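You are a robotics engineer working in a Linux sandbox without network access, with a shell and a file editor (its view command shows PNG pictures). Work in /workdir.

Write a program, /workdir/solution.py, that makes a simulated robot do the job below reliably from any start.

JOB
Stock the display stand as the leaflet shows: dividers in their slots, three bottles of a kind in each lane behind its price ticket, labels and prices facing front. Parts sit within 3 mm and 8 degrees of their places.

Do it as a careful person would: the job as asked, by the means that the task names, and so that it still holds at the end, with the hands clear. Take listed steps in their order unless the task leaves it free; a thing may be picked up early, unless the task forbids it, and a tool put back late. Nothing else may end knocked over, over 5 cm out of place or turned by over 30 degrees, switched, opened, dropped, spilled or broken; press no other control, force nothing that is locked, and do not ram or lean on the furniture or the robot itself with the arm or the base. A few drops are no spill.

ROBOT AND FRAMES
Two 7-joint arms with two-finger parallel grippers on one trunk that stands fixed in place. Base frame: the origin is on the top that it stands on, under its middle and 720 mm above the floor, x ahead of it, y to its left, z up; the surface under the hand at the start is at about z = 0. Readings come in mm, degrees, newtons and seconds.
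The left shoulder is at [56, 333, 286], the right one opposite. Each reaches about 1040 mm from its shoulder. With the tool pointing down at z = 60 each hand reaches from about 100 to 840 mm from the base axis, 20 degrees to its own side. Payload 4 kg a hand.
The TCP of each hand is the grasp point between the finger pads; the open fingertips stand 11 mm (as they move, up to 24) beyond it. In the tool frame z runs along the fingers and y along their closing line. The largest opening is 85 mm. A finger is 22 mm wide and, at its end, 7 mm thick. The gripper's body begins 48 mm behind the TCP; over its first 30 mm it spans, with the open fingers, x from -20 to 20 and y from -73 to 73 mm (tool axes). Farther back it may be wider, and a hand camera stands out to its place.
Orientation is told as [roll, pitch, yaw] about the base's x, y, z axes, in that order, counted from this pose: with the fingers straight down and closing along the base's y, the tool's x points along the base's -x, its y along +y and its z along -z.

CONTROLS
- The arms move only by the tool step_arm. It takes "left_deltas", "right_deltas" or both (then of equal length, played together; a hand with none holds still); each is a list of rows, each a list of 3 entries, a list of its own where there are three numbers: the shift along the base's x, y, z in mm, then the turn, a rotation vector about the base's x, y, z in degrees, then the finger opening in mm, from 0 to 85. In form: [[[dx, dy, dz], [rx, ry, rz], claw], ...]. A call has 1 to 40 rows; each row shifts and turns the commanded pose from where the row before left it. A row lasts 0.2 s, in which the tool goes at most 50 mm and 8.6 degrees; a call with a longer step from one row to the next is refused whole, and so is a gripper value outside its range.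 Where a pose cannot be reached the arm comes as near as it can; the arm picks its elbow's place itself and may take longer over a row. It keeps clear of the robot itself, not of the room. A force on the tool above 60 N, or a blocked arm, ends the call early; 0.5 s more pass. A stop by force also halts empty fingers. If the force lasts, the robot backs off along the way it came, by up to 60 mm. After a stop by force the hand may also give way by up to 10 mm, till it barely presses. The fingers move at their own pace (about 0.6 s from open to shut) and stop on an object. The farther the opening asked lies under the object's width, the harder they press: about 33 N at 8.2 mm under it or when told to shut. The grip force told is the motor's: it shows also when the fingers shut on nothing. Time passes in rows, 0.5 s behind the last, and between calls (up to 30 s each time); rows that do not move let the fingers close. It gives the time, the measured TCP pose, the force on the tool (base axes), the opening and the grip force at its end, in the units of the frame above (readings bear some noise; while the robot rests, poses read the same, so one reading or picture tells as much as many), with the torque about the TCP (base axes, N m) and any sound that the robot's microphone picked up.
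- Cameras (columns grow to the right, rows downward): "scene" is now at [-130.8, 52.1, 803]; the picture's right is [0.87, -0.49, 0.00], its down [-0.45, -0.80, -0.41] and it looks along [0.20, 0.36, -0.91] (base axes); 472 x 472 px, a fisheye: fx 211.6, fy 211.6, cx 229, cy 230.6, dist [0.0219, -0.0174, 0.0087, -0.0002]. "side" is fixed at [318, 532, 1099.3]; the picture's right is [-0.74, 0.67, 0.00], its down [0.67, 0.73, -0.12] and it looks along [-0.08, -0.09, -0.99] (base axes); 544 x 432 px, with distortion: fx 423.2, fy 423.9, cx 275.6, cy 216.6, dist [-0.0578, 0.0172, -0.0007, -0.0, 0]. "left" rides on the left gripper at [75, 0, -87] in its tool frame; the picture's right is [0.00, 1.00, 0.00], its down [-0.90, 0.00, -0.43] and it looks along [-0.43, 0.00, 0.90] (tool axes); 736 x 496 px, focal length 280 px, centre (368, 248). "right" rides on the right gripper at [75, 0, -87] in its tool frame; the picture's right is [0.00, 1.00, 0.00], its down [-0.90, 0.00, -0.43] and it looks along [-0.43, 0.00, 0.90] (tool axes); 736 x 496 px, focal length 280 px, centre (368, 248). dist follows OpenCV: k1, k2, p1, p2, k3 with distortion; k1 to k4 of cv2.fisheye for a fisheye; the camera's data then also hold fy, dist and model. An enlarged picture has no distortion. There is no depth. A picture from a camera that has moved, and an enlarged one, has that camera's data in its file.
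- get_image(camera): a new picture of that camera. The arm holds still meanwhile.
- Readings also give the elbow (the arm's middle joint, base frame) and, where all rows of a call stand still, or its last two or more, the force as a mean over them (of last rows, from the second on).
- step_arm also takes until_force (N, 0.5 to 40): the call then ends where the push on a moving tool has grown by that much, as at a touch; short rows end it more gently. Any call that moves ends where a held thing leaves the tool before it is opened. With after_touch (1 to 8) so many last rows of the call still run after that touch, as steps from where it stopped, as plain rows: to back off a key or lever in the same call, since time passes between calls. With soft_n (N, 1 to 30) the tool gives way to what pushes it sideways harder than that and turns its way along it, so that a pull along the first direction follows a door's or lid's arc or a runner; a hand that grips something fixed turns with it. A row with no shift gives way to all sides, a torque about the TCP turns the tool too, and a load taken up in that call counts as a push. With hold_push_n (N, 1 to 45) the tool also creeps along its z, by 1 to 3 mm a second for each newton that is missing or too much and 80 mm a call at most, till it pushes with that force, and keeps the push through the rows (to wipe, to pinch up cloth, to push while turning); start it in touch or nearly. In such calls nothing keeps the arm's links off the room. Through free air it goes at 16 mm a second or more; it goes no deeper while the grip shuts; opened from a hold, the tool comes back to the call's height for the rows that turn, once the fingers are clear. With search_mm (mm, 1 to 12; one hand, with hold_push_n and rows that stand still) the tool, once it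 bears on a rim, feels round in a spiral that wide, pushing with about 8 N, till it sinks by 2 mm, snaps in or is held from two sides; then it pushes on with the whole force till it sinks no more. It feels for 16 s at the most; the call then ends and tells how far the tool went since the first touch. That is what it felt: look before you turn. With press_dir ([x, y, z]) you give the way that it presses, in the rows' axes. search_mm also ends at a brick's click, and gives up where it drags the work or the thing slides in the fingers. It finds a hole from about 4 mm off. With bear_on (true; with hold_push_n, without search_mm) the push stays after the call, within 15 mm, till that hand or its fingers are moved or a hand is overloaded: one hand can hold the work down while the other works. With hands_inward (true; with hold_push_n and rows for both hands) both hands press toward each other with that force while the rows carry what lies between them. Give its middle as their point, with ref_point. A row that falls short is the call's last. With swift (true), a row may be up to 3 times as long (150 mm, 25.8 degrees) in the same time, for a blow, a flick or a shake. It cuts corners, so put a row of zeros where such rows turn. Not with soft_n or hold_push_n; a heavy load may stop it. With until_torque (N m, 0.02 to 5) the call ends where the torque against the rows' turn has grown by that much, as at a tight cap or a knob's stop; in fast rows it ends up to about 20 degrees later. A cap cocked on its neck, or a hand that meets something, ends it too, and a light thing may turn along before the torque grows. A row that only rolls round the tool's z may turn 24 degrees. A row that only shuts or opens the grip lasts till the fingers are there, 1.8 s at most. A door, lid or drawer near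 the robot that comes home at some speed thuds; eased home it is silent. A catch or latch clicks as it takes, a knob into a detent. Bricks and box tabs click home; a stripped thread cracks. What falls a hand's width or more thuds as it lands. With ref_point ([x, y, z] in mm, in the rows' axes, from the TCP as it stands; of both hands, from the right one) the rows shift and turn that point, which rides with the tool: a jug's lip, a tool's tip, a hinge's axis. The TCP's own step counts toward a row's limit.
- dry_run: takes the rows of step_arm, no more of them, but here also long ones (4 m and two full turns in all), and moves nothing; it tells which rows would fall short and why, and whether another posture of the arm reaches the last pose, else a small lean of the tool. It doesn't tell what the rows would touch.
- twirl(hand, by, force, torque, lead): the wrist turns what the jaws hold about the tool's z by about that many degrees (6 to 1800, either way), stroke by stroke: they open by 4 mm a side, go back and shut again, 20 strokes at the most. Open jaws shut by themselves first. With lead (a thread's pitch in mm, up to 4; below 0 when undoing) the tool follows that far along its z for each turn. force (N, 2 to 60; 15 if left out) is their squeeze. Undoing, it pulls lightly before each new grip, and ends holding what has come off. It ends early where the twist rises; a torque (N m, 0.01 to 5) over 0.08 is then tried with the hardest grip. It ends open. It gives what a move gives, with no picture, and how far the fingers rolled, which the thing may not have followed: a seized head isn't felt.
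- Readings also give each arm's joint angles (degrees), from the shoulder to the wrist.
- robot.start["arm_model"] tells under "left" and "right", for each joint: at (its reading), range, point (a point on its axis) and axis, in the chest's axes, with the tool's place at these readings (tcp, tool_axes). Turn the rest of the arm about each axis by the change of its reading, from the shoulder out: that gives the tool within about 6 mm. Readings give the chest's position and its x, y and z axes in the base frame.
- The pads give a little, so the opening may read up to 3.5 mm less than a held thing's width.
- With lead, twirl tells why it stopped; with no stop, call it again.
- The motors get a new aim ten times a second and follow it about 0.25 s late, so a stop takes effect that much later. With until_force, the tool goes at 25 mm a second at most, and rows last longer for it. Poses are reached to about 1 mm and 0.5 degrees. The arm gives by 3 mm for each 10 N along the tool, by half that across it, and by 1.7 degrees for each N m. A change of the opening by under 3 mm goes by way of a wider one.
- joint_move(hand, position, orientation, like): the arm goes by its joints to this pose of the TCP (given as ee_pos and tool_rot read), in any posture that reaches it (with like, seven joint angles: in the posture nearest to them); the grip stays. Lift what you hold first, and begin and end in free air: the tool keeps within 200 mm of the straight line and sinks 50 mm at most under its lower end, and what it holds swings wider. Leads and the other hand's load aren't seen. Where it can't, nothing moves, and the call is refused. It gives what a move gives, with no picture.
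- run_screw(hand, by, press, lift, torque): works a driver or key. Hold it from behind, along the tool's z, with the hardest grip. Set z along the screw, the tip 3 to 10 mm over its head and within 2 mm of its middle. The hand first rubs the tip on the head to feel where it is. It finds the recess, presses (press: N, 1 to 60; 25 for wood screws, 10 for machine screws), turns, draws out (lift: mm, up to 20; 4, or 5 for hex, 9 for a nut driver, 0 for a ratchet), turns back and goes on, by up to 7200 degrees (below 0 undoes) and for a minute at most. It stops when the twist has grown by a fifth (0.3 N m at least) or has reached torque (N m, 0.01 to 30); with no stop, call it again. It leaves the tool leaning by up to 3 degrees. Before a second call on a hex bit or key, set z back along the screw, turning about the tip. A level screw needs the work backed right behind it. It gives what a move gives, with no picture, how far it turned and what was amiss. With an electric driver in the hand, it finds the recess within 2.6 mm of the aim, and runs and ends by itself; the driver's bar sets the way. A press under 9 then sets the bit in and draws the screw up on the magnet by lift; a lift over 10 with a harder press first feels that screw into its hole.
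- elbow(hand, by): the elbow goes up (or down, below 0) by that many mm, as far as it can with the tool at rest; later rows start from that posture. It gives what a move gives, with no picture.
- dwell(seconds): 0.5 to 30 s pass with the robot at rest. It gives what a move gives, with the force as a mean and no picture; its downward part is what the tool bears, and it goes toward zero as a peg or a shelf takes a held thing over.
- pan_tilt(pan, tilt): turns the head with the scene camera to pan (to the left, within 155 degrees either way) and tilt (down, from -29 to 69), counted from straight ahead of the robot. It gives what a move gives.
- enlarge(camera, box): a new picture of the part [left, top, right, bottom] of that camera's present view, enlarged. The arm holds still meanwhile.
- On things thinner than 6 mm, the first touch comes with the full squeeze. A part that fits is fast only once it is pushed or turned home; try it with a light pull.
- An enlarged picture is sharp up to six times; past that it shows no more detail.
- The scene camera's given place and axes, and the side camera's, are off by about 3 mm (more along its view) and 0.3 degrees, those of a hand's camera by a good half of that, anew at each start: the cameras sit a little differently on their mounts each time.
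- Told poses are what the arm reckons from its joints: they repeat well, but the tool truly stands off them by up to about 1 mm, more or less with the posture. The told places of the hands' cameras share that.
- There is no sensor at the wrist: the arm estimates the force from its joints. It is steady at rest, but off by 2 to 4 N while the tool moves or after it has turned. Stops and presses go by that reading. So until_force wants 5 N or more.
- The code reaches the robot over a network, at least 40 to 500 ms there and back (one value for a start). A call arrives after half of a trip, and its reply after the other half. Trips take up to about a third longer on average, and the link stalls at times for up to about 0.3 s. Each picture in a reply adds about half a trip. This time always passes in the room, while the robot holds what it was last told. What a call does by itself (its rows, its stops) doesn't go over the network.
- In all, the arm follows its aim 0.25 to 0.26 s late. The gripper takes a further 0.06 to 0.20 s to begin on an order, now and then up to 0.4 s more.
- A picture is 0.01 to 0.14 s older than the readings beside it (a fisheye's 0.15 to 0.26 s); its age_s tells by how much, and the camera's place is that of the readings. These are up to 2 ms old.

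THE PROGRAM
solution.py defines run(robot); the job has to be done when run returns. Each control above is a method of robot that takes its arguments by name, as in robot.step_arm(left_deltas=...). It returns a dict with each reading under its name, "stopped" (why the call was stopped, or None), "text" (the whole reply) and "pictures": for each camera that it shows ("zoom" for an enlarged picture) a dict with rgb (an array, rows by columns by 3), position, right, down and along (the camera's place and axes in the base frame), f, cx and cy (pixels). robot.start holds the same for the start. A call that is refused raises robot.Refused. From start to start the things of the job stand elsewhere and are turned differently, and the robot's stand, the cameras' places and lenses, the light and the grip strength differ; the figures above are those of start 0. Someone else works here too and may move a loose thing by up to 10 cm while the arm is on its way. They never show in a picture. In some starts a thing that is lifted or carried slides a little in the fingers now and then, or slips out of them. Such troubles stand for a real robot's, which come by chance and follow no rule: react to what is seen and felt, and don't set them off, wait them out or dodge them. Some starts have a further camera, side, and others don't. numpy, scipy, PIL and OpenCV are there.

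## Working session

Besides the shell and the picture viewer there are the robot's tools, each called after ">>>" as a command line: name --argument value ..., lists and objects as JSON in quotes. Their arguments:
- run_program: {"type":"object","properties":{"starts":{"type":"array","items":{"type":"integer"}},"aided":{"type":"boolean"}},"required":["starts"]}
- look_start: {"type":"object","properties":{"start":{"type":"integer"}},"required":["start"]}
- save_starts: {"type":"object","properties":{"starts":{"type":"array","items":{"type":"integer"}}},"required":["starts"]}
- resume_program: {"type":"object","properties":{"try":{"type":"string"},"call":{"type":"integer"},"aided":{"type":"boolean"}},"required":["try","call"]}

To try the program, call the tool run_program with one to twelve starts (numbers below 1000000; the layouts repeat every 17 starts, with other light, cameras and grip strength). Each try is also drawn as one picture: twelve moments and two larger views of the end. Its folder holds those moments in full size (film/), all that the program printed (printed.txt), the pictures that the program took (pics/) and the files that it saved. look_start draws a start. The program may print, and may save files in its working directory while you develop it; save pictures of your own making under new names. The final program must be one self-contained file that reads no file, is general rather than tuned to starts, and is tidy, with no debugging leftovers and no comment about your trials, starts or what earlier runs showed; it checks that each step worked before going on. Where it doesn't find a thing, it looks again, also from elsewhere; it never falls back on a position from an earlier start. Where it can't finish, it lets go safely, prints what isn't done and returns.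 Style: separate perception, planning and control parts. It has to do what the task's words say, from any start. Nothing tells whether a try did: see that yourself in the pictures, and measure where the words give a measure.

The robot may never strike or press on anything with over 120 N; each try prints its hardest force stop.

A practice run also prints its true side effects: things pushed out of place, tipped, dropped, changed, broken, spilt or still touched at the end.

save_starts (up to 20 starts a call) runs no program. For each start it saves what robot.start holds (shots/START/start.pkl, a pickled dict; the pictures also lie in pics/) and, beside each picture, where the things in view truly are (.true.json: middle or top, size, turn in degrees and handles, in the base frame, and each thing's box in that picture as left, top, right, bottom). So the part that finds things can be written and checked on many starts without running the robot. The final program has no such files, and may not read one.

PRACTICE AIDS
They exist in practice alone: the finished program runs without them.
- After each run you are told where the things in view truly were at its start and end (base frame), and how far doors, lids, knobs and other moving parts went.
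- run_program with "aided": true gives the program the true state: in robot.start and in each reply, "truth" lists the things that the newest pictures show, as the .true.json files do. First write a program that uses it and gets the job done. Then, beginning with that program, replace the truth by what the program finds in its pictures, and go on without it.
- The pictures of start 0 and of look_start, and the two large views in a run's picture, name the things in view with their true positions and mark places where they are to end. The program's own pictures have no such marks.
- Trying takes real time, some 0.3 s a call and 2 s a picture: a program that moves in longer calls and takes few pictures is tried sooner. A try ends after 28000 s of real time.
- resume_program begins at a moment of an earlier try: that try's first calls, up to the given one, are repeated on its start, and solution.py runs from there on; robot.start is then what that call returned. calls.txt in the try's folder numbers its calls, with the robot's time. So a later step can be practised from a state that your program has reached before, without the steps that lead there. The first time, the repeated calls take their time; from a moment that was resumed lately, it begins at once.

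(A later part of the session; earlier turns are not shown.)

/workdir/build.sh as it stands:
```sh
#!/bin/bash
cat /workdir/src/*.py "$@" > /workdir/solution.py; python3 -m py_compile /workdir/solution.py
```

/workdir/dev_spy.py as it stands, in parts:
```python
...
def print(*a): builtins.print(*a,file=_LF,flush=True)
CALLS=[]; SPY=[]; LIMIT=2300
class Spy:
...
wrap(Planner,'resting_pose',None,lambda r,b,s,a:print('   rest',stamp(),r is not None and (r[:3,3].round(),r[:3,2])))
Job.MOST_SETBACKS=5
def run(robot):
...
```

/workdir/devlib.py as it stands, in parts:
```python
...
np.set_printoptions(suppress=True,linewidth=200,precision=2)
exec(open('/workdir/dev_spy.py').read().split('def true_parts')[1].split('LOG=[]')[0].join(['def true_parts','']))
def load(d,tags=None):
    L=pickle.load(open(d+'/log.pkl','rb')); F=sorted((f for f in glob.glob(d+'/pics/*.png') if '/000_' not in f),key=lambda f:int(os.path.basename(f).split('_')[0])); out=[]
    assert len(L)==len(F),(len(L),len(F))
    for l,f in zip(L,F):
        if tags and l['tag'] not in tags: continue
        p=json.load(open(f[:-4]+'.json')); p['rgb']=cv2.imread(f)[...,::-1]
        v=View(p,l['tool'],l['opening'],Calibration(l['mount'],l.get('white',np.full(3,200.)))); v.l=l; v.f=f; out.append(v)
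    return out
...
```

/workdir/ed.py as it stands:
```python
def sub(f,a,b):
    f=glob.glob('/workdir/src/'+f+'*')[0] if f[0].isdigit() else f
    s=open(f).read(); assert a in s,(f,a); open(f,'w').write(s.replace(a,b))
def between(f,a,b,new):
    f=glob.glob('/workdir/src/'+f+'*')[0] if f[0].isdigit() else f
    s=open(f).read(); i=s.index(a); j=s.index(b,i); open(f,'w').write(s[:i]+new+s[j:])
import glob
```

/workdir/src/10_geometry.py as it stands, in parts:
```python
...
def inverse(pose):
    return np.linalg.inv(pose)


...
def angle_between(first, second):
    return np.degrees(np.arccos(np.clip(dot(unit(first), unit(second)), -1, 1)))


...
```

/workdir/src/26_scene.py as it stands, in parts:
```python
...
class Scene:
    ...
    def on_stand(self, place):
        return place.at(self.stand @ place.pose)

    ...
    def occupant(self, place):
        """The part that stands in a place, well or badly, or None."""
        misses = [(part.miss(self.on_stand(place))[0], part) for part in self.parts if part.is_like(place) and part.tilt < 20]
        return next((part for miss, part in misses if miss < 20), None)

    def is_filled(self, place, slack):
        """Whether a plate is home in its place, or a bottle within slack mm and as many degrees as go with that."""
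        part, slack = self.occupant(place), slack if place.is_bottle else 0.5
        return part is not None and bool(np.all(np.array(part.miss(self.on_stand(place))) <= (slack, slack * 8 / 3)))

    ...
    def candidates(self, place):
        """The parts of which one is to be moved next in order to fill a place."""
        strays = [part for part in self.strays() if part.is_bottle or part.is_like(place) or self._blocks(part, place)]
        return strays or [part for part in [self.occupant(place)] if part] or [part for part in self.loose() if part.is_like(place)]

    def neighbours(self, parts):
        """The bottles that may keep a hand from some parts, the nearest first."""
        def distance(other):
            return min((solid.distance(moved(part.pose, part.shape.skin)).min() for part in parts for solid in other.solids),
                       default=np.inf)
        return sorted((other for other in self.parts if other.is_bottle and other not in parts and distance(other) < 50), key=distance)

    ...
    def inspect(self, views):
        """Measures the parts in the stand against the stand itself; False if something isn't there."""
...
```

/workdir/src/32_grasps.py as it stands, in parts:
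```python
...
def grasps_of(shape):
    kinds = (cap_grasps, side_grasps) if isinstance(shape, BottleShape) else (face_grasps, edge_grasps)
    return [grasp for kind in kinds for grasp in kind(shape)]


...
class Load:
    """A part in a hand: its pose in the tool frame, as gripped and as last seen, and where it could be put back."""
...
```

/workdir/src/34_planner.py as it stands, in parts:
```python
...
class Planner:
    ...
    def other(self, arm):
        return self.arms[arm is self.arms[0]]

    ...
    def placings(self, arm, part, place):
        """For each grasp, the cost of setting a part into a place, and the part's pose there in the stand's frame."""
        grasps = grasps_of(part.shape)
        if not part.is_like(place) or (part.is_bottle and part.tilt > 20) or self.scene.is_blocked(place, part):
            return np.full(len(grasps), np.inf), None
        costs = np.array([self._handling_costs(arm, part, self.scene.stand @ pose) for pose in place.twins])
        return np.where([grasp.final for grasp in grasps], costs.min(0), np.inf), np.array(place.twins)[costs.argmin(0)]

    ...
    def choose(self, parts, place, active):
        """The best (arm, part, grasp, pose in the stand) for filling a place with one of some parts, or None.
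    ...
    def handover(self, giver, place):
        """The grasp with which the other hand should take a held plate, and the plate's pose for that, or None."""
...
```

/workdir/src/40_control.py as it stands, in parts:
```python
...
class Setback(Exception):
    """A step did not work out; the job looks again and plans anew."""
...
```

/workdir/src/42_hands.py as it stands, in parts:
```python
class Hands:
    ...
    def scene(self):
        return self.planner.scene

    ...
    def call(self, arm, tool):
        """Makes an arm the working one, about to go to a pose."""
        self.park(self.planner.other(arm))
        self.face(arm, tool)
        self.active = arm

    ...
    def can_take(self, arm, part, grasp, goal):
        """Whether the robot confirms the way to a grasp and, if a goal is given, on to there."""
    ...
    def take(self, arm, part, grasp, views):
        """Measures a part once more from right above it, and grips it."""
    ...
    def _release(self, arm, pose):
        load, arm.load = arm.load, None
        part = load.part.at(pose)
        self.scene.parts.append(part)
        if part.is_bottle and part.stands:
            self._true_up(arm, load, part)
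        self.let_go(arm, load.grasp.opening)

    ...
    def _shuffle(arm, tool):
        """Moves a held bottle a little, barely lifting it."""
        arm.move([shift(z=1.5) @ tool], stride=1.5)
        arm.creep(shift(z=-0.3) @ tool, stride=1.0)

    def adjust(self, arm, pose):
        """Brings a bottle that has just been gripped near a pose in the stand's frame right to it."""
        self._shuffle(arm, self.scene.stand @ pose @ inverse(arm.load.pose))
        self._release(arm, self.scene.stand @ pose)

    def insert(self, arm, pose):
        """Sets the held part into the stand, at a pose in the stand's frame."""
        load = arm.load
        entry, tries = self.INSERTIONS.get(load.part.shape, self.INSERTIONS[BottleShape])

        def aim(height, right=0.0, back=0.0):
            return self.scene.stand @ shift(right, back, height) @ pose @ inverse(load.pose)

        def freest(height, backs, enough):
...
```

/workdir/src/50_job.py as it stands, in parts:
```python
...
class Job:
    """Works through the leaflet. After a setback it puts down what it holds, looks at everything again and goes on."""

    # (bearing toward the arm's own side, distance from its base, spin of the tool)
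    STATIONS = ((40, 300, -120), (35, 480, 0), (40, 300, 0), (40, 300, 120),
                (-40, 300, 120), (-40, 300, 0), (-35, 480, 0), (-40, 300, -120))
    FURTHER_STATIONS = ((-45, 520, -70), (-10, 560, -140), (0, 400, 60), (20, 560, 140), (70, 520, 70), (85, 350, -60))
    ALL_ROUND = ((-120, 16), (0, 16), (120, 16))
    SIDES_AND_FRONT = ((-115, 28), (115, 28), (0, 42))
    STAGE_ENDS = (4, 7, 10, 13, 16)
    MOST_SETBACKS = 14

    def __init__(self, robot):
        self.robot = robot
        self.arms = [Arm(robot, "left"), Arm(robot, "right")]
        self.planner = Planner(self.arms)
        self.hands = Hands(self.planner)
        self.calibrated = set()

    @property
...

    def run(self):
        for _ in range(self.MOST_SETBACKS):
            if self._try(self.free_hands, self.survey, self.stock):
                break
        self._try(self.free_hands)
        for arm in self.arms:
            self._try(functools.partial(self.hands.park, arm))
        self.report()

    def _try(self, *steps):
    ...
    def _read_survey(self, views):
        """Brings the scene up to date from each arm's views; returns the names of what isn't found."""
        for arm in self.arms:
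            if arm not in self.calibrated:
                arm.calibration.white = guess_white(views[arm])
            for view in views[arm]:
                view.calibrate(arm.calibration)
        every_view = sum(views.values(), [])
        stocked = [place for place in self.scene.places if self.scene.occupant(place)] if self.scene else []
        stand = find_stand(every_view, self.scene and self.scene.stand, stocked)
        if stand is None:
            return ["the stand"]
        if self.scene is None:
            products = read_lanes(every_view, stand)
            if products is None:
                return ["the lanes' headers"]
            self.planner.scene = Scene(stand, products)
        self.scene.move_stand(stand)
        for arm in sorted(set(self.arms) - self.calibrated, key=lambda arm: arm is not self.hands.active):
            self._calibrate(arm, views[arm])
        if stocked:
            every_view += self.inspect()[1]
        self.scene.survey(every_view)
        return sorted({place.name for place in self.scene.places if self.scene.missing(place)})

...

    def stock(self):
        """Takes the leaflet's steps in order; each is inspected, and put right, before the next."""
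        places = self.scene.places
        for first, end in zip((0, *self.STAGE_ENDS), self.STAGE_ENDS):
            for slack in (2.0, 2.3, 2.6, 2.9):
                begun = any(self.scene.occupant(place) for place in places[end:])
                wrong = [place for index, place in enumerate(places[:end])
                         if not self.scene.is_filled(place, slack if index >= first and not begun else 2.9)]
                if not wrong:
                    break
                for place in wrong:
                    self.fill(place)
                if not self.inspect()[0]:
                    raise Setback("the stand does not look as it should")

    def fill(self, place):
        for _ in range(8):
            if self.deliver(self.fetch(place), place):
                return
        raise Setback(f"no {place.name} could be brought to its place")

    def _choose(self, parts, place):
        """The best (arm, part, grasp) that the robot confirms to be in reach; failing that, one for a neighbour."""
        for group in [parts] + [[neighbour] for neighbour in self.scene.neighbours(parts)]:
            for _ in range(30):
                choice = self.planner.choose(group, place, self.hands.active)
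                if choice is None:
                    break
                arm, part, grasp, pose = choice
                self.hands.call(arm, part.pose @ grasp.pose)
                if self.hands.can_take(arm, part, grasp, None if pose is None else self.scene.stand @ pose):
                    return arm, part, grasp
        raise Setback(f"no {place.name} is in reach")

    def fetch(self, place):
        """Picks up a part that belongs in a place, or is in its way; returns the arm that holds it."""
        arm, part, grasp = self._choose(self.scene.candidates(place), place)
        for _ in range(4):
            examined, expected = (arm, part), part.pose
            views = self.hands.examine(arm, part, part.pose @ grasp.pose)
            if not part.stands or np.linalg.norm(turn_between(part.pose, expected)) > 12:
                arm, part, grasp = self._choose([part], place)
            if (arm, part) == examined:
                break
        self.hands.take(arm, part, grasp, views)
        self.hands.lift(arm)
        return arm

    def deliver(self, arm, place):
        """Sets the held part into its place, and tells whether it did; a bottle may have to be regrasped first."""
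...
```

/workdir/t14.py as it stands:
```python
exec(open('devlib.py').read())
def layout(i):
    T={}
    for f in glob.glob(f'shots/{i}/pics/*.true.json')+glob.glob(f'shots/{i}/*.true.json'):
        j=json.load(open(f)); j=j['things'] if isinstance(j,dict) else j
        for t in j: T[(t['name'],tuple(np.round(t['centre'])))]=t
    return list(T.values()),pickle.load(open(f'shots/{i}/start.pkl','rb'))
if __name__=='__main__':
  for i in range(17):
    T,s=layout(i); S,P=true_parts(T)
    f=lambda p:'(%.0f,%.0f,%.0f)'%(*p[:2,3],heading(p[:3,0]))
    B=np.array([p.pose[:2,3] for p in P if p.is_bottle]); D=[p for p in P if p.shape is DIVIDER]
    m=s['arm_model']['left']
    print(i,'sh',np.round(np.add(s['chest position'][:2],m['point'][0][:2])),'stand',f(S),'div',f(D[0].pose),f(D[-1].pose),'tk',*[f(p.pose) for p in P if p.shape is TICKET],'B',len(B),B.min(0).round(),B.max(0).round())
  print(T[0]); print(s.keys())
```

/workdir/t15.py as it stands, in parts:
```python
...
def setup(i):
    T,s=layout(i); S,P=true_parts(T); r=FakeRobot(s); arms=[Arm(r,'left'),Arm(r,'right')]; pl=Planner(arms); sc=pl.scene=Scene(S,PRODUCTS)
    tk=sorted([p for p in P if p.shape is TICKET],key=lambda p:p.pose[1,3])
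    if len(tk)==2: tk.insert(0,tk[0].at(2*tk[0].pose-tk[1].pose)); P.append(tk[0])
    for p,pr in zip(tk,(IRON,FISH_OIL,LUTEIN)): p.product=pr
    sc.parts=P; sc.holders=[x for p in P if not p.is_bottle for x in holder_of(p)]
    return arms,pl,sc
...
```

```bash
cd /workdir && cat > /tmp/e.py <<'E'
exec(open('ed.py').read())
between('42','    def adjust(','    def insert(','''    def adjust(self, arm, bottle, grasp, goal):
        """Shifts and turns a standing bottle by as much as it was seen to be off a nearby pose."""
        correction = inverse(bottle.pose) @ goal
        self.take(arm, bottle, grasp, [])
        self._shuffle(arm, bottle.pose @ correction @ inverse(arm.load.pose))
        self._release(arm, bottle.pose @ correction)

''')
sub('50','''    MOST_SETBACKS = 14
''','''    TOLERANCE = 2.9
    MOST_SETBACKS, MOST_SETBACKS_IN_A_ROW = 40, 12
''')
sub('50','''        for _ in range(self.MOST_SETBACKS):
            if self._try(self.free_hands, self.survey, self.stock):
                break
''','''        progress = [0]
        while not self._try(self.free_hands, self.survey, self.stock):
            progress.append(max(progress[-1], len(self.stocked())))
            if len(progress) > self.MOST_SETBACKS or progress.count(progress[-1]) > self.MOST_SETBACKS_IN_A_ROW:
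                break
''')
sub('50','''    def run(self):
        progress''','''    def stocked(self):
        return [place for place in self.scene.places if self.scene.occupant(place)] if self.scene else []

    def run(self):
        progress''')
sub('50','''        every_view = sum(views.values(), [])
        stocked = [place for place in self.scene.places if self.scene.occupant(place)] if self.scene else []
''','''        every_view, stocked = sum(views.values(), []), self.stocked()
''')
between('50','    def stock(self):','    def fetch(','''    def stock(self):
        """Takes the leaflet's steps in order; each is inspected, and put right, before the next."""
        places = self.scene.places
        for first, end in zip((0, *self.STAGE_ENDS), self.STAGE_ENDS):
            for slack in (1.8, 2.0, 2.3, 2.6, self.TOLERANCE):
                current = [] if any(map(self.scene.occupant, places[end:])) else places[first:end]
                wrong = [place for place in places[:end]
                         if not self.scene.is_filled(place, slack if place in current else max(slack, 2.5))]
                for place in wrong:
                    self.fill(place)
                if wrong and not self.inspect()[0]:
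                    raise Setback("the stand does not look as it should")
            if not all(self.scene.is_filled(place, self.TOLERANCE) for place in places[:end]):
                raise Setback("a part will not stay in its place")

    def fill(self, place):
        if place.is_bottle and self.scene.is_filled(place, 6) and self.touch_up(place):
            return
        for _ in range(8):
            if self.deliver(self.fetch(place), place):
                return
        raise Setback(f"no {place.name} could be brought to its place")

    def touch_up(self, place):
        """Puts right a bottle that is only slightly off its place; False if it has to be taken out for that."""
        choice = self._confirmed_choice([self.scene.occupant(place)], place)
        if choice is None or choice[3] is None:
            return self.scene.is_filled(place, self.TOLERANCE)
        self.hands.adjust(*choice[:3], self.scene.stand @ place.pose)
        return True

    def _confirmed_choice(self, parts, place):
        """The planner's best choice that the robot confirms to be in reach, or None."""
        for _ in range(30):
            choice = self.planner.choose(parts, place, self.hands.active)
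            if choice is None:
                break
            arm, part, grasp, pose = choice
            self.hands.call(arm, part.pose @ grasp.pose)
            if self.hands.can_take(arm, part, grasp, None if pose is None else self.scene.stand @ pose):
                return choice
        return None

    def _choose(self, parts, place):
        """The (arm, part, grasp) for one of some parts or, if no hand gets at them, for a neighbour that is in the way."""
        for group in [parts] + [[neighbour] for neighbour in self.scene.neighbours(parts)]:
            choice = self._confirmed_choice(group, place)
            if choice:
                return choice[:3]
        raise Setback(f"no {place.name} is in reach")

''')
sub('dev_spy.py','Job.MOST_SETBACKS=5','Job.MOST_SETBACKS=8; Job.MOST_SETBACKS_IN_A_ROW=4')
sub('dev_spy.py','LIMIT=2300','LIMIT=2800')
E
python3 /tmp/e.py; grep -l "choose(" t*.py; cat t33.py | head -40
```

```text
t15.py
t33.py
import sys; sys.argv[0]='x'; exec(open('t15.py').read())
rng=np.random.default_rng(1)
class C:
    wall=block((720,900),(-900,900),(0,900))
    def room(s,p): return np.full(p.shape[:-1],50.)
    def bare_spots(s,r): return grid(np.arange(60,560,15),np.arange(-600,800,15),[0])
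for i in map(int,sys.argv[1:]):
    arms,pl,sc=setup(i); sc.clutter=C()
    for place in sc.places[:7]:
        p=[p for p in sc.loose() if p.is_like(place)][0]; sc.parts.remove(p); sc.parts.append(sc.on_stand(place))
    place=sc.places[7]
    for k in range(5):
        while True:
            b=place.at(upright(rng.uniform(80,600),rng.uniform(-400,800),0,rng.uniform(0,360))@lying(place.shape))
            if min(s.distance(moved(b.pose,b.shape.skin)).min() for s in sc.solids()+pl.body)>0: break
        sc.parts.append(b); out=[]; t=time.time()
        for j in range(4):
            c=pl.choose([b],place,arms[0])
            if c is None: out.append('NONE nb%d'%len(sc.neighbours([b]))); break
            a,_,g,pose=c; out.append('%s %s w%d/%d lean%.0f'%(b.middle.round(),a.side[0],g.width,g.opening,angle_between(g.pose[:3,2],-Z)))
            if pose is not None: break
            a.load=Load(b,g,inverse(g.pose)); sc.parts.remove(b); r=pl.resting_pose(a); a.load=None; sc.parts.append(b)
            if r is None: out.append('NOREST'); break
            b.pose=r
        print(i,round(time.time()-t),*out,b.middle.round() if c is None else ''); sc.parts.remove(b)
```

```bash
cd /workdir; cat t15.py
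```

```text
__name__='x'; exec(open('t14.py').read())
class FakeRobot:
    def __init__(s,st): s.start=st
    def get_image(s,camera): return s.start
def setup(i):
    T,s=layout(i); S,P=true_parts(T); r=FakeRobot(s); arms=[Arm(r,'left'),Arm(r,'right')]; pl=Planner(arms); sc=pl.scene=Scene(S,PRODUCTS)
    tk=sorted([p for p in P if p.shape is TICKET],key=lambda p:p.pose[1,3])
    if len(tk)==2: tk.insert(0,tk[0].at(2*tk[0].pose-tk[1].pose)); P.append(tk[0])
    for p,pr in zip(tk,(IRON,FISH_OIL,LUTEIN)): p.product=pr
    sc.parts=P; sc.holders=[x for p in P if not p.is_bottle for x in holder_of(p)]
    return arms,pl,sc
if sys.argv[0]=='t15.py':
  for i in map(int,sys.argv[1:]):
    arms,pl,sc=setup(i); act=arms[0]; out=[]; t=time.time(); tr=0
    for place in sc.places:
        c=pl.choose(sc.candidates(place),place,act)
        if c is None: out.append('NONE'); continue
        act,part,g,pose=c; s='%s%.0f'%(act.side[0],angle_between(g.pose[:3,2],-Z))
        if pose is None: s+='*'
        else:
            t1=time.time(); legs=pl.route(act,sc.stand@pose@g.pose,Load(part,g,inverse(g.pose)),part.pose@g.pose); tr+=time.time()-t1
            s+='/m%.0f/h%.0f'%(act.reach.margin(np.array(sum(legs,[part.pose@g.pose]))).min(),legs[0][0][2,3])
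        out.append(s); sc.parts.remove(part); sc.parts.append(sc.on_stand(place))
    print(i,round(time.time()-t),round(tr),*out)
```

```bash
cd /workdir && cat > t65.py <<'E'
# planner regression: all layouts, with handover chains and touch-up grasps in the full stand
import sys; sys.argv[0]='x'; exec(open('t15.py').read())
for i in map(int,sys.argv[1:]):
    arms,pl,sc=setup(i); act=arms[0]; out=[]; t=time.time()
    for place in sc.places:
        c=pl.choose(sc.candidates(place),place,act)
        if c is None: out.append('NONE' if sc.candidates(place) else '.'); sc.parts.append(sc.on_stand(place)); continue
        act,part,g,pose=c; s='%s%.0f'%(act.side[0],angle_between(g.pose[:3,2],-Z)); sc.parts.remove(part)
        for _ in range(4):
            if pose is not None or part.is_bottle or pl.placings(act,part,place)[0][grasps_of(part.shape).index(g)]<np.inf: break
            act.load=Load(part,g,inverse(g.pose)); h=pl.handover(act,place); act.load=None
            if h is None: s+='>NOHAND'; break
            act,g=pl.other(act),h[0]; s+='>%s%.0f'%(act.side[0],angle_between(g.pose[:3,2],-Z))
        out.append(s+'*'*(pose is None and part.is_bottle)); sc.parts.append(sc.on_stand(place))
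    tu=[pl.choose([sc.occupant(p)],p,act) for p in sc.places[7:]]
    print(i,round(time.time()-t),*out,'| touch',*['%.0f'%angle_between(c[2].pose[:3,2],-Z) if c and c[3] is not None else 'X' for c in tu],flush=True)
E
(python3 t65.py 0 1 2 3 4 5 6 7 > /tmp/a.txt 2>&1 &); python3 t65.py 8 9 10 11 12 13 14 15 16; sleep 5; cat /tmp/a.txt
```

```text
8 11 l20 l20 r20 r20 l30>r120>l0 l0 l20 l0 l0 l0 l0 l0 l0 l0 l0 l15 | touch 0 0 0 0 0 0 0 0 0
9 9 l0 l0 l10 l10 l0 l0 l0 l0 r0 r0 r0 r0 r15 r15 . l30 | touch 0 0 0 0 0 0 0 0 0
10 10 r10 r10 r20 r20 l30>r120>l0 l0 l20 l0 l0 l0 l0 l0 l0 l0 l15 l15 | touch 0 0 0 0 0 0 0 0 0
11 6 l10 l20 l20 r0 r20 r10 r0 l0 l0 l0 l0 l15 l15 l15 . l15 | touch 0 15 15 15 15 15 30 15 0
12 9 l20 l10 l10 l10 l0>r120>l20 l10 l10 l0 r0 r15 r15 r30 l0 l15 . l15 | touch 0 0 0 15 0 0 0 15 0
13 8 r0 r0 r0 r0 l10 l10 l0 l15 l15 l0 l15 r15 r15 l30 . l30 | touch 0 0 0 0 15 0 0 15 0
14 10 l10 l10 l10 r10 l20>r120>l0 l0 l0 l0 l0 l0 l0 r0 r0 r0 . r0 | touch 0 0 0 0 0 0 0 0 0
15 9 l0 l10 r10 r10 l10 l0 l0 l0 r0 r0 r0 r0 r0 l0 . l0 | touch 0 0 0 0 0 0 0 0 0
16 11 l10 l10 l10 r20 l20>r120>l0 r30 r50>l150>r120>l0 l0 l0 l0 r0 r0 r0 r0 . r30 | touch 0 0 0 0 0 0 0 0 0
0 7 l20 l20 l20 r0 r0>l120>r20 r10 r0 l0 l0 l0 l0 l15 l15 l15 . l15 | touch 0 15 15 15 15 15 30 15 0
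1 9 l0 l0 l0 l0 l10 l10 l0 l0 r0 r0 r0 r15 r15 l0 . l15 | touch 0 0 0 0 0 0 0 0 0
2 6 l10 l20 l20 l20 r0>l120>r20 r10 r0 l0 l0 l0 l0 l15 l0 l0 . l15 | touch 0 15 0 15 15 15 30 15 0
3 6 l10 l10 l10 l10 l40 r10 r0 l0 l0 l0 l0 l15 l0 l0 . l15 | touch 0 0 0 0 15 0 15 15 15
4 9 r10 r10 r10 r20 l30>r120>l0 l60>r150>l30 l10 l0 l0 l0 l0 l0 l0 l0 . r15 | touch 0 0 0 0 15 0 0 0 0
5 9 r0 r0 r10 r10 r20 r10 r10 l0 l0 l0 l0 r15 r15 r30 . l30 | touch 0 0 0 0 15 0 0 0 15
6 9 r10 r10 r10 r10 l10 l10 l0 l0 l0 l0 l15 r0 r0 r15 . l30 | touch 0 0 0 0 0 0 0 15 0
7 7 l0 l10 l10 l10 l0 l40 r0 l0 l0 l0 l0 l15 l0 l0 . l15 | touch 0 0 0 0 15 0 15 15 15
```

```bash
cd /workdir && ./build.sh dev_spy.py && python3 -c "import solution"
```

```text
(no output)
```

>>> run_program --starts '[206,207,210,211,212,214,217,237]' --aided true

```text
start 206: the program ran to its end; ended at 878 s after 589 calls; force stops 0; side effects: none; picture: runs/027_start206/film.png
truly, at the start (base frame, mm): display stand middle [312.0, 358.0, 37.0], turned -85.0 degrees; lane divider middle [391.0, 181.0, 30.0], turned -84.0 degrees; lane divider middle [395.0, 145.0, 30.0], turned -84.0 degrees; lane divider middle [399.0, 110.0, 30.0], turned -84.0 degrees; lane divider middle [403.0, 74.0, 30.0], turned -84.0 degrees; price ticket middle [156.0, 32.0, 29.0], turned -74.0 degrees; price ticket middle [107.0, 201.0, 29.0], turned -74.0 degrees; price ticket middle [131.0, 116.0, 29.0], turned -74.0 degrees; sealed lutein bottle middle [237.0, 545.0, 51.0], turned -48.0 degrees; sealed iron bottle middle [149.0, 520.0, 57.0], turned 175.0 degrees; sealed fish oil bottle middle [142.0, 718.0, 47.0], turned -103.0 degrees; sealed fish oil bottle middle [337.0, 539.0, 47.0], turned -121.0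 degrees; sealed lutein bottle middle [284.0, 641.0, 51.0], turned -39.0 degrees; sealed iron bottle middle [321.0, 725.0, 57.0], turned -86.0 degrees; sealed iron bottle middle [446.0, 540.0, 57.0], turned -60.0 degrees; sealed fish oil bottle middle [441.0, 630.0, 47.0], turned -180.0 degrees
truly, at the end (base frame, mm): display stand middle [312.0, 358.0, 37.0], turned -85.0 degrees; lane divider middle [313.0, 393.0, 36.0], turned -85.0 degrees; lane divider middle [307.0, 460.0, 36.0], turned -85.0 degrees; lane divider middle [320.0, 325.0, 36.0], turned -85.0 degrees; lane divider middle [326.0, 258.0, 36.0], turned -85.0 degrees; price ticket middle [210.0, 418.0, 35.0], turned -84.0 degrees; price ticket middle [216.0, 349.0, 35.0], turned -84.0 degrees; price ticket middle [223.0, 282.0, 35.0], turned -85.0 degrees; sealed lutein bottle middle [264.0, 354.0, 65.0], turned -84.0 degrees; sealed iron bottle middle [257.0, 421.0, 71.0], turned -85.0 degrees; sealed fish oil bottle middle [323.0, 291.0, 61.0], turned -85.0 degrees; sealed fish oil bottle middle [265.0, 286.0, 61.0], turned -84.0 degrees; sealed lutein bottle middle [369.0, 364.0, 65.0], turned -84.0 degrees; sealed iron bottle middle [362.0, 431.0, 71.0], turned -85.0 degrees; sealed iron bottle middle [310.0, 426.0, 71.0], turned -84.0 degrees; sealed fish oil bottle middle [379.0, 296.0, 61.0], turned -86.0 degrees

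start 207: the program ran to its end; ended at 1005 s after 609 calls; force stops 0; side effects: none; picture: runs/027_start207/film.png
truly, at the start (base frame, mm): display stand middle [369.0, 348.0, 37.0], turned -89.0 degrees; lane divider middle [370.0, 142.0, 30.0], turned -93.0 degrees; lane divider middle [368.0, 106.0, 30.0], turned -93.0 degrees; lane divider middle [366.0, 70.0, 30.0], turned -93.0 degrees; lane divider middle [364.0, 34.0, 30.0], turned -93.0 degrees; price ticket middle [167.0, 9.0, 29.0], turned -68.0 degrees; price ticket middle [100.0, 172.0, 29.0], turned -68.0 degrees; price ticket middle [134.0, 91.0, 29.0], turned -68.0 degrees; sealed lutein bottle middle [196.0, 552.0, 51.0], turned -60.0 degrees; sealed iron bottle middle [108.0, 550.0, 57.0], turned 169.0 degrees; sealed fish oil bottle middle [211.0, 738.0, 47.0], turned -40.0 degrees; sealed fish oil bottle middle [323.0, 540.0, 47.0], turned -125.0 degrees; sealed lutein bottle middle [286.0, 656.0, 51.0], turned 1.0 degrees; sealed iron bottle middle [332.0, 749.0, 57.0], turned -94.0 degrees; sealed iron bottle middle [419.0, 544.0, 57.0], turned -27.0 degrees; sealed fish oil bottle middle [495.0, 640.0, 47.0], turned 177.0 degrees
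truly, at the end (base frame, mm): display stand middle [369.0, 348.0, 37.0], turned -89.0 degrees; lane divider middle [376.0, 246.0, 36.0], turned -89.0 degrees; lane divider middle [374.0, 314.0, 36.0], turned -89.0 degrees; lane divider middle [373.0, 382.0, 36.0], turned -89.0 degrees; lane divider middle [371.0, 450.0, 36.0], turned -89.0 degrees; price ticket middle [272.0, 413.0, 35.0], turned -89.0 degrees; price ticket middle [273.0, 346.0, 35.0], turned -89.0 degrees; price ticket middle [275.0, 278.0, 35.0], turned -89.0 degrees; sealed lutein bottle middle [320.0, 345.0, 65.0], turned -88.0 degrees; sealed iron bottle middle [317.0, 414.0, 71.0], turned -88.0 degrees; sealed fish oil bottle middle [374.0, 279.0, 61.0], turned -89.0 degrees; sealed fish oil bottle middle [319.0, 279.0, 61.0], turned -89.0 degrees; sealed lutein bottle middle [373.0, 348.0, 65.0], turned -87.0 degrees; sealed iron bottle middle [371.0, 415.0, 71.0], turned -88.0 degrees; sealed iron bottle middle [425.0, 417.0, 71.0], turned -89.0 degrees; sealed fish oil bottle middle [431.0, 282.0, 61.0], turned -89.0 degrees

start 210: the program ran to its end; ended at 971 s after 649 calls; force stops 0; side effects: none; picture: runs/027_start210/film.png
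truly, at the start (base frame, mm): display stand middle [315.0, 105.0, 37.0], turned -84.0 degrees; lane divider middle [336.0, -103.0, 30.0], turned -92.0 degrees; lane divider middle [335.0, -139.0, 30.0], turned -92.0 degrees; lane divider middle [333.0, -175.0, 30.0], turned -92.0 degrees; lane divider middle [332.0, -211.0, 30.0], turned -92.0 degrees; price ticket middle [190.0, -261.0, 29.0], turned -93.0 degrees; price ticket middle [200.0, -85.0, 29.0], turned -93.0 degrees; price ticket middle [195.0, -173.0, 29.0], turned -93.0 degrees; sealed lutein bottle middle [109.0, 214.0, 51.0], turned -75.0 degrees; sealed iron bottle middle [187.0, 377.0, 57.0], turned -155.0 degrees; sealed fish oil bottle middle [88.0, 439.0, 47.0], turned -49.0 degrees; sealed fish oil bottle middle [276.0, 291.0, 47.0], turned -132.0 degrees; sealed lutein bottle middle [327.0, 373.0, 51.0], turned -1.0 degrees; sealed iron bottle middle [273.0, 482.0, 57.0], turned -91.0 degrees; sealed iron bottle middle [365.0, 283.0, 57.0], turned -27.0 degrees; sealed fish oil bottle middle [498.0, 348.0, 47.0], turned 156.0 degrees
truly, at the end (base frame, mm): display stand middle [315.0, 105.0, 37.0], turned -83.0 degrees; lane divider middle [315.0, 139.0, 36.0], turned 97.0 degrees; lane divider middle [307.0, 206.0, 36.0], turned 97.0 degrees; lane divider middle [323.0, 72.0, 36.0], turned -83.0 degrees; lane divider middle [331.0, 4.0, 36.0], turned 96.0 degrees; price ticket middle [212.0, 161.0, 35.0], turned -83.0 degrees; price ticket middle [220.0, 93.0, 35.0], turned -84.0 degrees; price ticket middle [227.0, 26.0, 35.0], turned -83.0 degrees; sealed lutein bottle middle [265.0, 99.0, 65.0], turned -82.0 degrees; sealed iron bottle middle [257.0, 167.0, 71.0], turned -84.0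 degrees; sealed fish oil bottle middle [270.0, 31.0, 61.0], turned -83.0 degrees; sealed fish oil bottle middle [327.0, 38.0, 61.0], turned -84.0 degrees; sealed lutein bottle middle [319.0, 105.0, 65.0], turned -83.0 degrees; sealed iron bottle middle [311.0, 172.0, 71.0], turned -84.0 degrees; sealed iron bottle middle [365.0, 180.0, 71.0], turned -82.0 degrees; sealed fish oil bottle middle [383.0, 44.0, 61.0], turned -83.0 degrees

start 211: the program ran to its end; ended at 912 s after 565 calls; force stops 0; side effects: none; picture: runs/027_start211/film.png
truly, at the start (base frame, mm): display stand middle [368.0, 358.0, 37.0], turned -95.0 degrees; lane divider middle [403.0, 133.0, 30.0], turned -109.0 degrees; lane divider middle [392.0, 99.0, 30.0], turned -109.0 degrees; lane divider middle [380.0, 65.0, 30.0], turned -109.0 degrees; lane divider middle [368.0, 31.0, 30.0], turned -109.0 degrees; price ticket middle [150.0, 56.0, 29.0], turned -71.0 degrees; price ticket middle [94.0, 223.0, 29.0], turned -71.0 degrees; price ticket middle [122.0, 139.0, 29.0], turned -71.0 degrees; sealed lutein bottle middle [132.0, 494.0, 51.0], turned -42.0 degrees; sealed iron bottle middle [117.0, 600.0, 57.0], turned 179.0 degrees; sealed fish oil bottle middle [232.0, 707.0, 47.0], turned -66.0 degrees; sealed fish oil bottle middle [323.0, 540.0, 47.0], turned -125.0 degrees; sealed lutein bottle middle [317.0, 620.0, 51.0], turned 0.0 degrees; sealed iron bottle middle [324.0, 714.0, 57.0], turned -79.0 degrees; sealed iron bottle middle [428.0, 541.0, 57.0], turned -40.0 degrees; sealed fish oil bottle middle [429.0, 634.0, 47.0], turned -172.0 degrees
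truly, at the end (base frame, mm): display stand middle [368.0, 358.0, 37.0], turned -95.0 degrees; lane divider middle [363.0, 256.0, 36.0], turned -95.0 degrees; lane divider middle [369.0, 323.0, 36.0], turned -95.0 degrees; lane divider middle [375.0, 391.0, 36.0], turned -95.0 degrees; lane divider middle [381.0, 459.0, 36.0], turned 85.0 degrees; price ticket middle [279.0, 434.0, 35.0], turned -95.0 degrees; price ticket middle [273.0, 367.0, 35.0], turned -95.0 degrees; price ticket middle [267.0, 299.0, 35.0], turned -95.0 degrees; sealed lutein bottle middle [320.0, 362.0, 65.0], turned -94.0 degrees; sealed iron bottle middle [325.0, 430.0, 71.0], turned -94.0 degrees; sealed fish oil bottle middle [366.0, 289.0, 61.0], turned -95.0 degrees; sealed fish oil bottle middle [310.0, 295.0, 61.0], turned -94.0 degrees; sealed lutein bottle middle [372.0, 358.0, 65.0], turned -95.0 degrees; sealed iron bottle middle [378.0, 424.0, 71.0], turned -96.0 degrees; sealed iron bottle middle [432.0, 420.0, 71.0], turned -95.0 degrees; sealed fish oil bottle middle [423.0, 285.0, 61.0], turned -96.0 degrees

start 212: the program crashed; ended at 1724 s after 917 calls; force stops 0; side effects: none; picture: runs/027_start212/film.png
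truly, at the start (base frame, mm): display stand middle [293.0, -146.0, 37.0], turned -94.0 degrees; lane divider middle [401.0, -321.0, 30.0], turned -107.0 degrees; lane divider middle [391.0, -356.0, 30.0], turned -107.0 degrees; lane divider middle [380.0, -390.0, 30.0], turned -107.0 degrees; lane divider middle [370.0, -425.0, 30.0], turned -107.0 degrees; price ticket middle [187.0, -522.0, 29.0], turned -98.0 degrees; price ticket middle [212.0, -348.0, 29.0], turned -98.0 degrees; price ticket middle [199.0, -435.0, 29.0], turned -98.0 degrees; sealed lutein bottle middle [201.0, 34.0, 51.0], turned -48.0 degrees; sealed iron bottle middle [240.0, 125.0, 57.0], turned -167.0 degrees; sealed fish oil bottle middle [147.0, 175.0, 47.0], turned -39.0 degrees; sealed fish oil bottle middle [323.0, 39.0, 47.0], turned -117.0 degrees; sealed lutein bottle middle [315.0, 126.0, 51.0], turned -1.0 degrees; sealed iron bottle middle [321.0, 256.0, 57.0], turned -79.0 degrees; sealed iron bottle middle [409.0, 40.0, 57.0], turned -35.0 degrees; sealed fish oil bottle middle [409.0, 131.0, 47.0], turned -170.0 degrees
truly, at the end (base frame, mm): display stand middle [293.0, -146.0, 37.0], turned -94.0 degrees; lane divider middle [305.0, -45.0, 36.0], turned 86.0 degrees; lane divider middle [299.0, -112.0, 36.0], turned 86.0 degrees; lane divider middle [295.0, -181.0, 36.0], turned -94.0 degrees; lane divider middle [290.0, -248.0, 36.0], turned -94.0 degrees; price ticket middle [203.0, -71.0, 35.0], turned -94.0 degrees; price ticket middle [198.0, -140.0, 35.0], turned -94.0 degrees; price ticket middle [193.0, -207.0, 35.0], turned -94.0 degrees; sealed lutein bottle middle [297.0, -147.0, 65.0], turned -94.0 degrees; sealed iron bottle middle [302.0, -79.0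, 71.0], turned -94.0 degrees; sealed fish oil bottle middle [237.0, -211.0, 61.0], turned -93.0 degrees; sealed fish oil bottle middle [293.0, -213.0, 61.0], turned -94.0 degrees; sealed lutein bottle middle [246.0, -142.0, 65.0], turned -93.0 degrees; sealed iron bottle middle [250.0, -75.0, 71.0], turned -94.0 degrees; sealed iron bottle middle [357.0, -83.0, 71.0], turned -93.0 degrees; sealed fish oil bottle middle [348.0, -220.0, 61.0], turned -95.0 degrees
Traceback (most recent call last):
  File "solution.py", line 2586, in run
    try: Job(Spy(robot)).run(); print('END',stamp())
         ~~~~~~~~~~~~~~~~~~~^^
  File "solution.py", line 2548, in w
    r=f(*a,**k)
  File "solution.py", line 2323, in run
    while not self._try(self.free_hands, self.survey, self.stock):
              ~~~~~~~~~^^^^^^^^^^^^^^^^^^^^^^^^^^^^^^^^^^^^^^^^^^
  File "solution.py", line 2335, in _try
    step()
    ~~~~^^
  File "solution.py", line 2417, in stock
    self.fill(place)
    ~~~~~~~~~^^^^^^^
  File "solution.py", line 2548, in w
    r=f(*a,**k)
  File "solution.py", line 2424, in fill
    if place.is_bottle and self.scene.is_filled(place, 6) and self.touch_up(place):
                                                              ~~~~~~~~~~~~~^^^^^^^
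  File "solution.py", line 2436, in touch_up
    self.hands.adjust(*choice[:3], self.scene.stand @ place.pose)
    ~~~~~~~~~~~~~~~~~^^^^^^^^^^^^^^^^^^^^^^^^^^^^^^^^^^^^^^^^^^^^
  File "solution.py", line 2547, in w
    b=before(*a,**k) if before else None
      ~~~~~~^^^^^^^^
TypeError: <lambda>() takes 3 positional arguments but 5 were given

start 214: the program ran to its end; ended at 1700 s after 848 calls; force stops 0; side effects: none; picture: runs/027_start214/film.png
truly, at the start (base frame, mm): display stand middle [286.0, -155.0, 37.0], turned -90.0 degrees; lane divider middle [406.0, -348.0, 30.0], turned -93.0 degrees; lane divider middle [404.0, -384.0, 30.0], turned -93.0 degrees; lane divider middle [402.0, -420.0, 30.0], turned -93.0 degrees; lane divider middle [400.0, -456.0, 30.0], turned -93.0 degrees; price ticket middle [183.0, -335.0, 29.0], turned -81.0 degrees; price ticket middle [197.0, -422.0, 29.0], turned -81.0 degrees; sealed lutein bottle middle [235.0, 49.0, 51.0], turned -17.0 degrees; sealed iron bottle middle [108.0, 0.0, 57.0], turned -139.0 degrees; sealed fish oil bottle middle [133.0, 157.0, 47.0], turned -54.0 degrees; sealed fish oil bottle middle [360.0, 24.0, 47.0], turned -116.0 degrees; sealed lutein bottle middle [253.0, 142.0, 51.0], turned 5.0 degrees; sealed iron bottle middle [331.0, 274.0, 57.0], turned -176.0 degrees; sealed iron bottle middle [448.0, 29.0, 57.0], turned -19.0 degrees; sealed fish oil bottle middle [432.0, 120.0, 47.0], turned -66.0 degrees; sealed lutein bottle middle [425.0, 224.0, 51.0], turned -70.0 degrees
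truly, at the end (base frame, mm): display stand middle [287.0, -155.0, 37.0], turned -90.0 degrees; lane divider middle [291.0, -120.0, 36.0], turned -90.0 degrees; lane divider middle [291.0, -257.0, 36.0], turned -89.0 degrees; lane divider middle [291.0, -189.0, 36.0], turned -90.0 degrees; lane divider middle [290.0, -53.0, 36.0], turned -89.0 degrees; price ticket middle [190.0, -88.0, 35.0], turned -90.0 degrees; price ticket middle [191.0, -155.0, 35.0], turned -90.0 degrees; price ticket middle [191.0, -224.0, 35.0], turned -90.0 degrees; sealed lutein bottle middle [290.0, -156.0, 65.0], turned -88.0 degrees; sealed iron bottle middle [344.0, -87.0, 71.0], turned -90.0 degrees; sealed fish oil bottle middle [234.0, -224.0, 61.0], turned -89.0 degrees; sealed fish oil bottle middle [348.0, -221.0, 61.0], turned -87.0 degrees; sealed lutein bottle middle [236.0, -156.0, 65.0], turned -89.0 degrees; sealed iron bottle middle [290.0, -88.0, 71.0], turned -89.0 degrees; sealed iron bottle middle [235.0, -88.0, 71.0], turned -89.0 degrees; sealed fish oil bottle middle [292.0, -223.0, 61.0], turned -90.0 degrees

start 217: the program ran to its end; ended at 1066 s after 565 calls; force stops 0; side effects: none; picture: runs/027_start217/film.png
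truly, at the start (base frame, mm): display stand middle [276.0, 168.0, 37.0], turned -5.0 degrees; lane divider middle [361.0, -23.0, 30.0], turned -82.0 degrees; lane divider middle [366.0, -58.0, 30.0], turned -82.0 degrees; lane divider middle [371.0, -94.0, 30.0], turned -82.0 degrees; lane divider middle [376.0, -130.0, 30.0], turned -82.0 degrees; price ticket middle [187.0, -193.0, 29.0], turned -62.0 degrees; price ticket middle [103.0, -38.0, 29.0], turned -62.0 degrees; price ticket middle [145.0, -115.0, 29.0], turned -62.0 degrees; sealed lutein bottle middle [247.0, 334.0, 51.0], turned -49.0 degrees; sealed iron bottle middle [230.0, 431.0, 57.0], turned -161.0 degrees; sealed fish oil bottle middle [135.0, 410.0, 47.0], turned -101.0 degrees; sealed fish oil bottle middle [337.0, 346.0, 47.0], turned -106.0 degrees; sealed lutein bottle middle [328.0, 439.0, 51.0], turned 1.0 degrees; sealed iron bottle middle [329.0, 542.0, 57.0], turned -84.0 degrees; sealed iron bottle middle [424.0, 341.0, 57.0], turned -36.0 degrees; sealed fish oil bottle middle [422.0, 430.0, 47.0], turned -175.0 degrees
truly, at the end (base frame, mm): display stand middle [276.0, 168.0, 37.0], turned -4.0 degrees; lane divider middle [175.0, 180.0, 36.0], turned -5.0 degrees; lane divider middle [242.0, 175.0, 36.0], turned -5.0 degrees; lane divider middle [310.0, 170.0, 36.0], turned -4.0 degrees; lane divider middle [378.0, 164.0, 36.0], turned -4.0 degrees; price ticket middle [202.0, 78.0, 35.0], turned -4.0 degrees; price ticket middle [269.0, 72.0, 35.0], turned -4.0 degrees; price ticket middle [337.0, 67.0, 35.0], turned -4.0 degrees; sealed lutein bottle middle [272.0, 119.0, 65.0], turned -3.0 degrees; sealed iron bottle middle [204.0, 122.0, 71.0], turned -4.0 degrees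; sealed fish oil bottle middle [339.0, 108.0, 61.0], turned -3.0 degrees; sealed fish oil bottle middle [343.0, 168.0, 61.0], turned -6.0 degrees; sealed lutein bottle middle [278.0, 172.0, 65.0], turned -5.0 degrees; sealed iron bottle middle [208.0, 177.0, 71.0], turned -4.0 degrees; sealed iron bottle middle [214.0, 231.0, 71.0], turned -4.0 degrees; sealed fish oil bottle middle [349.0, 222.0, 61.0], turned -4.0 degrees

start 237: the program crashed; ended at 1252 s after 734 calls; force stops 0; side effects: none; picture: runs/027_start237/film.png
truly, at the start (base frame, mm): display stand middle [245.0, -101.0, 37.0], turned -92.0 degrees; lane divider middle [319.0, -262.0, 30.0], turned -88.0 degrees; lane divider middle [320.0, -298.0, 30.0], turned -88.0 degrees; lane divider middle [321.0, -334.0, 30.0], turned -88.0 degrees; lane divider middle [323.0, -370.0, 30.0], turned -88.0 degrees; price ticket middle [142.0, -460.0, 29.0], turned -97.0 degrees; price ticket middle [163.0, -285.0, 29.0], turned -97.0 degrees; price ticket middle [153.0, -373.0, 29.0], turned -97.0 degrees; sealed lutein bottle middle [158.0, 88.0, 51.0], turned -47.0 degrees; sealed iron bottle middle [187.0, 177.0, 57.0], turned -155.0 degrees; sealed fish oil bottle middle [47.0, 230.0, 47.0], turned -101.0 degrees; sealed fish oil bottle middle [295.0, 90.0, 47.0], turned -124.0 degrees; sealed lutein bottle middle [282.0, 176.0, 51.0], turned -19.0 degrees; sealed iron bottle middle [273.0, 264.0, 57.0], turned -80.0 degrees; sealed iron bottle middle [423.0, 23.0, 57.0], turned -57.0 degrees; sealed fish oil bottle middle [387.0, 109.0, 47.0], turned 174.0 degrees
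truly, at the end (base frame, mm): display stand middle [245.0, -101.0, 37.0], turned -92.0 degrees; lane divider middle [252.0, 0.0, 36.0], turned 88.0 degrees; lane divider middle [249.0, -67.0, 36.0], turned 88.0 degrees; lane divider middle [248.0, -135.0, 36.0], turned -92.0 degrees; lane divider middle [246.0, -203.0, 36.0], turned -92.0 degrees; price ticket middle [151.0, -31.0, 35.0], turned -92.0 degrees; price ticket middle [150.0, -97.0, 35.0], turned -92.0 degrees; price ticket middle [147.0, -166.0, 35.0], turned -92.0 degrees; sealed lutein bottle middle [195.0, -100.0, 65.0], turned -89.0 degrees; sealed iron bottle middle [252.0, -33.0, 71.0], turned -92.0 degrees; sealed fish oil bottle middle [192.0, -167.0, 61.0], turned -92.0 degrees; sealed fish oil bottle middle [248.0, -168.0, 61.0], turned -93.0 degrees; sealed lutein bottle middle [248.0, -102.0, 65.0], turned -91.0 degrees; sealed iron bottle middle [198.0, -31.0, 71.0], turned -93.0 degrees; sealed iron bottle middle [306.0, -35.0, 71.0], turned -91.0 degrees; sealed fish oil bottle middle [304.0, -171.0, 61.0], turned -92.0 degrees
Traceback (most recent call last):
  File "solution.py", line 2586, in run
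    try: Job(Spy(robot)).run(); print('END',stamp())
         ~~~~~~~~~~~~~~~~~~~^^
  File "solution.py", line 2548, in w
    r=f(*a,**k)
  File "solution.py", line 2323, in run
    while not self._try(self.free_hands, self.survey, self.stock):
              ~~~~~~~~~^^^^^^^^^^^^^^^^^^^^^^^^^^^^^^^^^^^^^^^^^^
  File "solution.py", line 2335, in _try
    step()
    ~~~~^^
  File "solution.py", line 2417, in stock
    self.fill(place)
    ~~~~~~~~~^^^^^^^
  File "solution.py", line 2548, in w
    r=f(*a,**k)
  File "solution.py", line 2424, in fill
    if place.is_bottle and self.scene.is_filled(place, 6) and self.touch_up(place):
                                                              ~~~~~~~~~~~~~^^^^^^^
  File "solution.py", line 2436, in touch_up
    self.hands.adjust(*choice[:3], self.scene.stand @ place.pose)
    ~~~~~~~~~~~~~~~~~^^^^^^^^^^^^^^^^^^^^^^^^^^^^^^^^^^^^^^^^^^^^
  File "solution.py", line 2547, in w
    b=before(*a,**k) if before else None
      ~~~~~~^^^^^^^^
TypeError: <lambda>() takes 3 positional arguments but 5 were given
```

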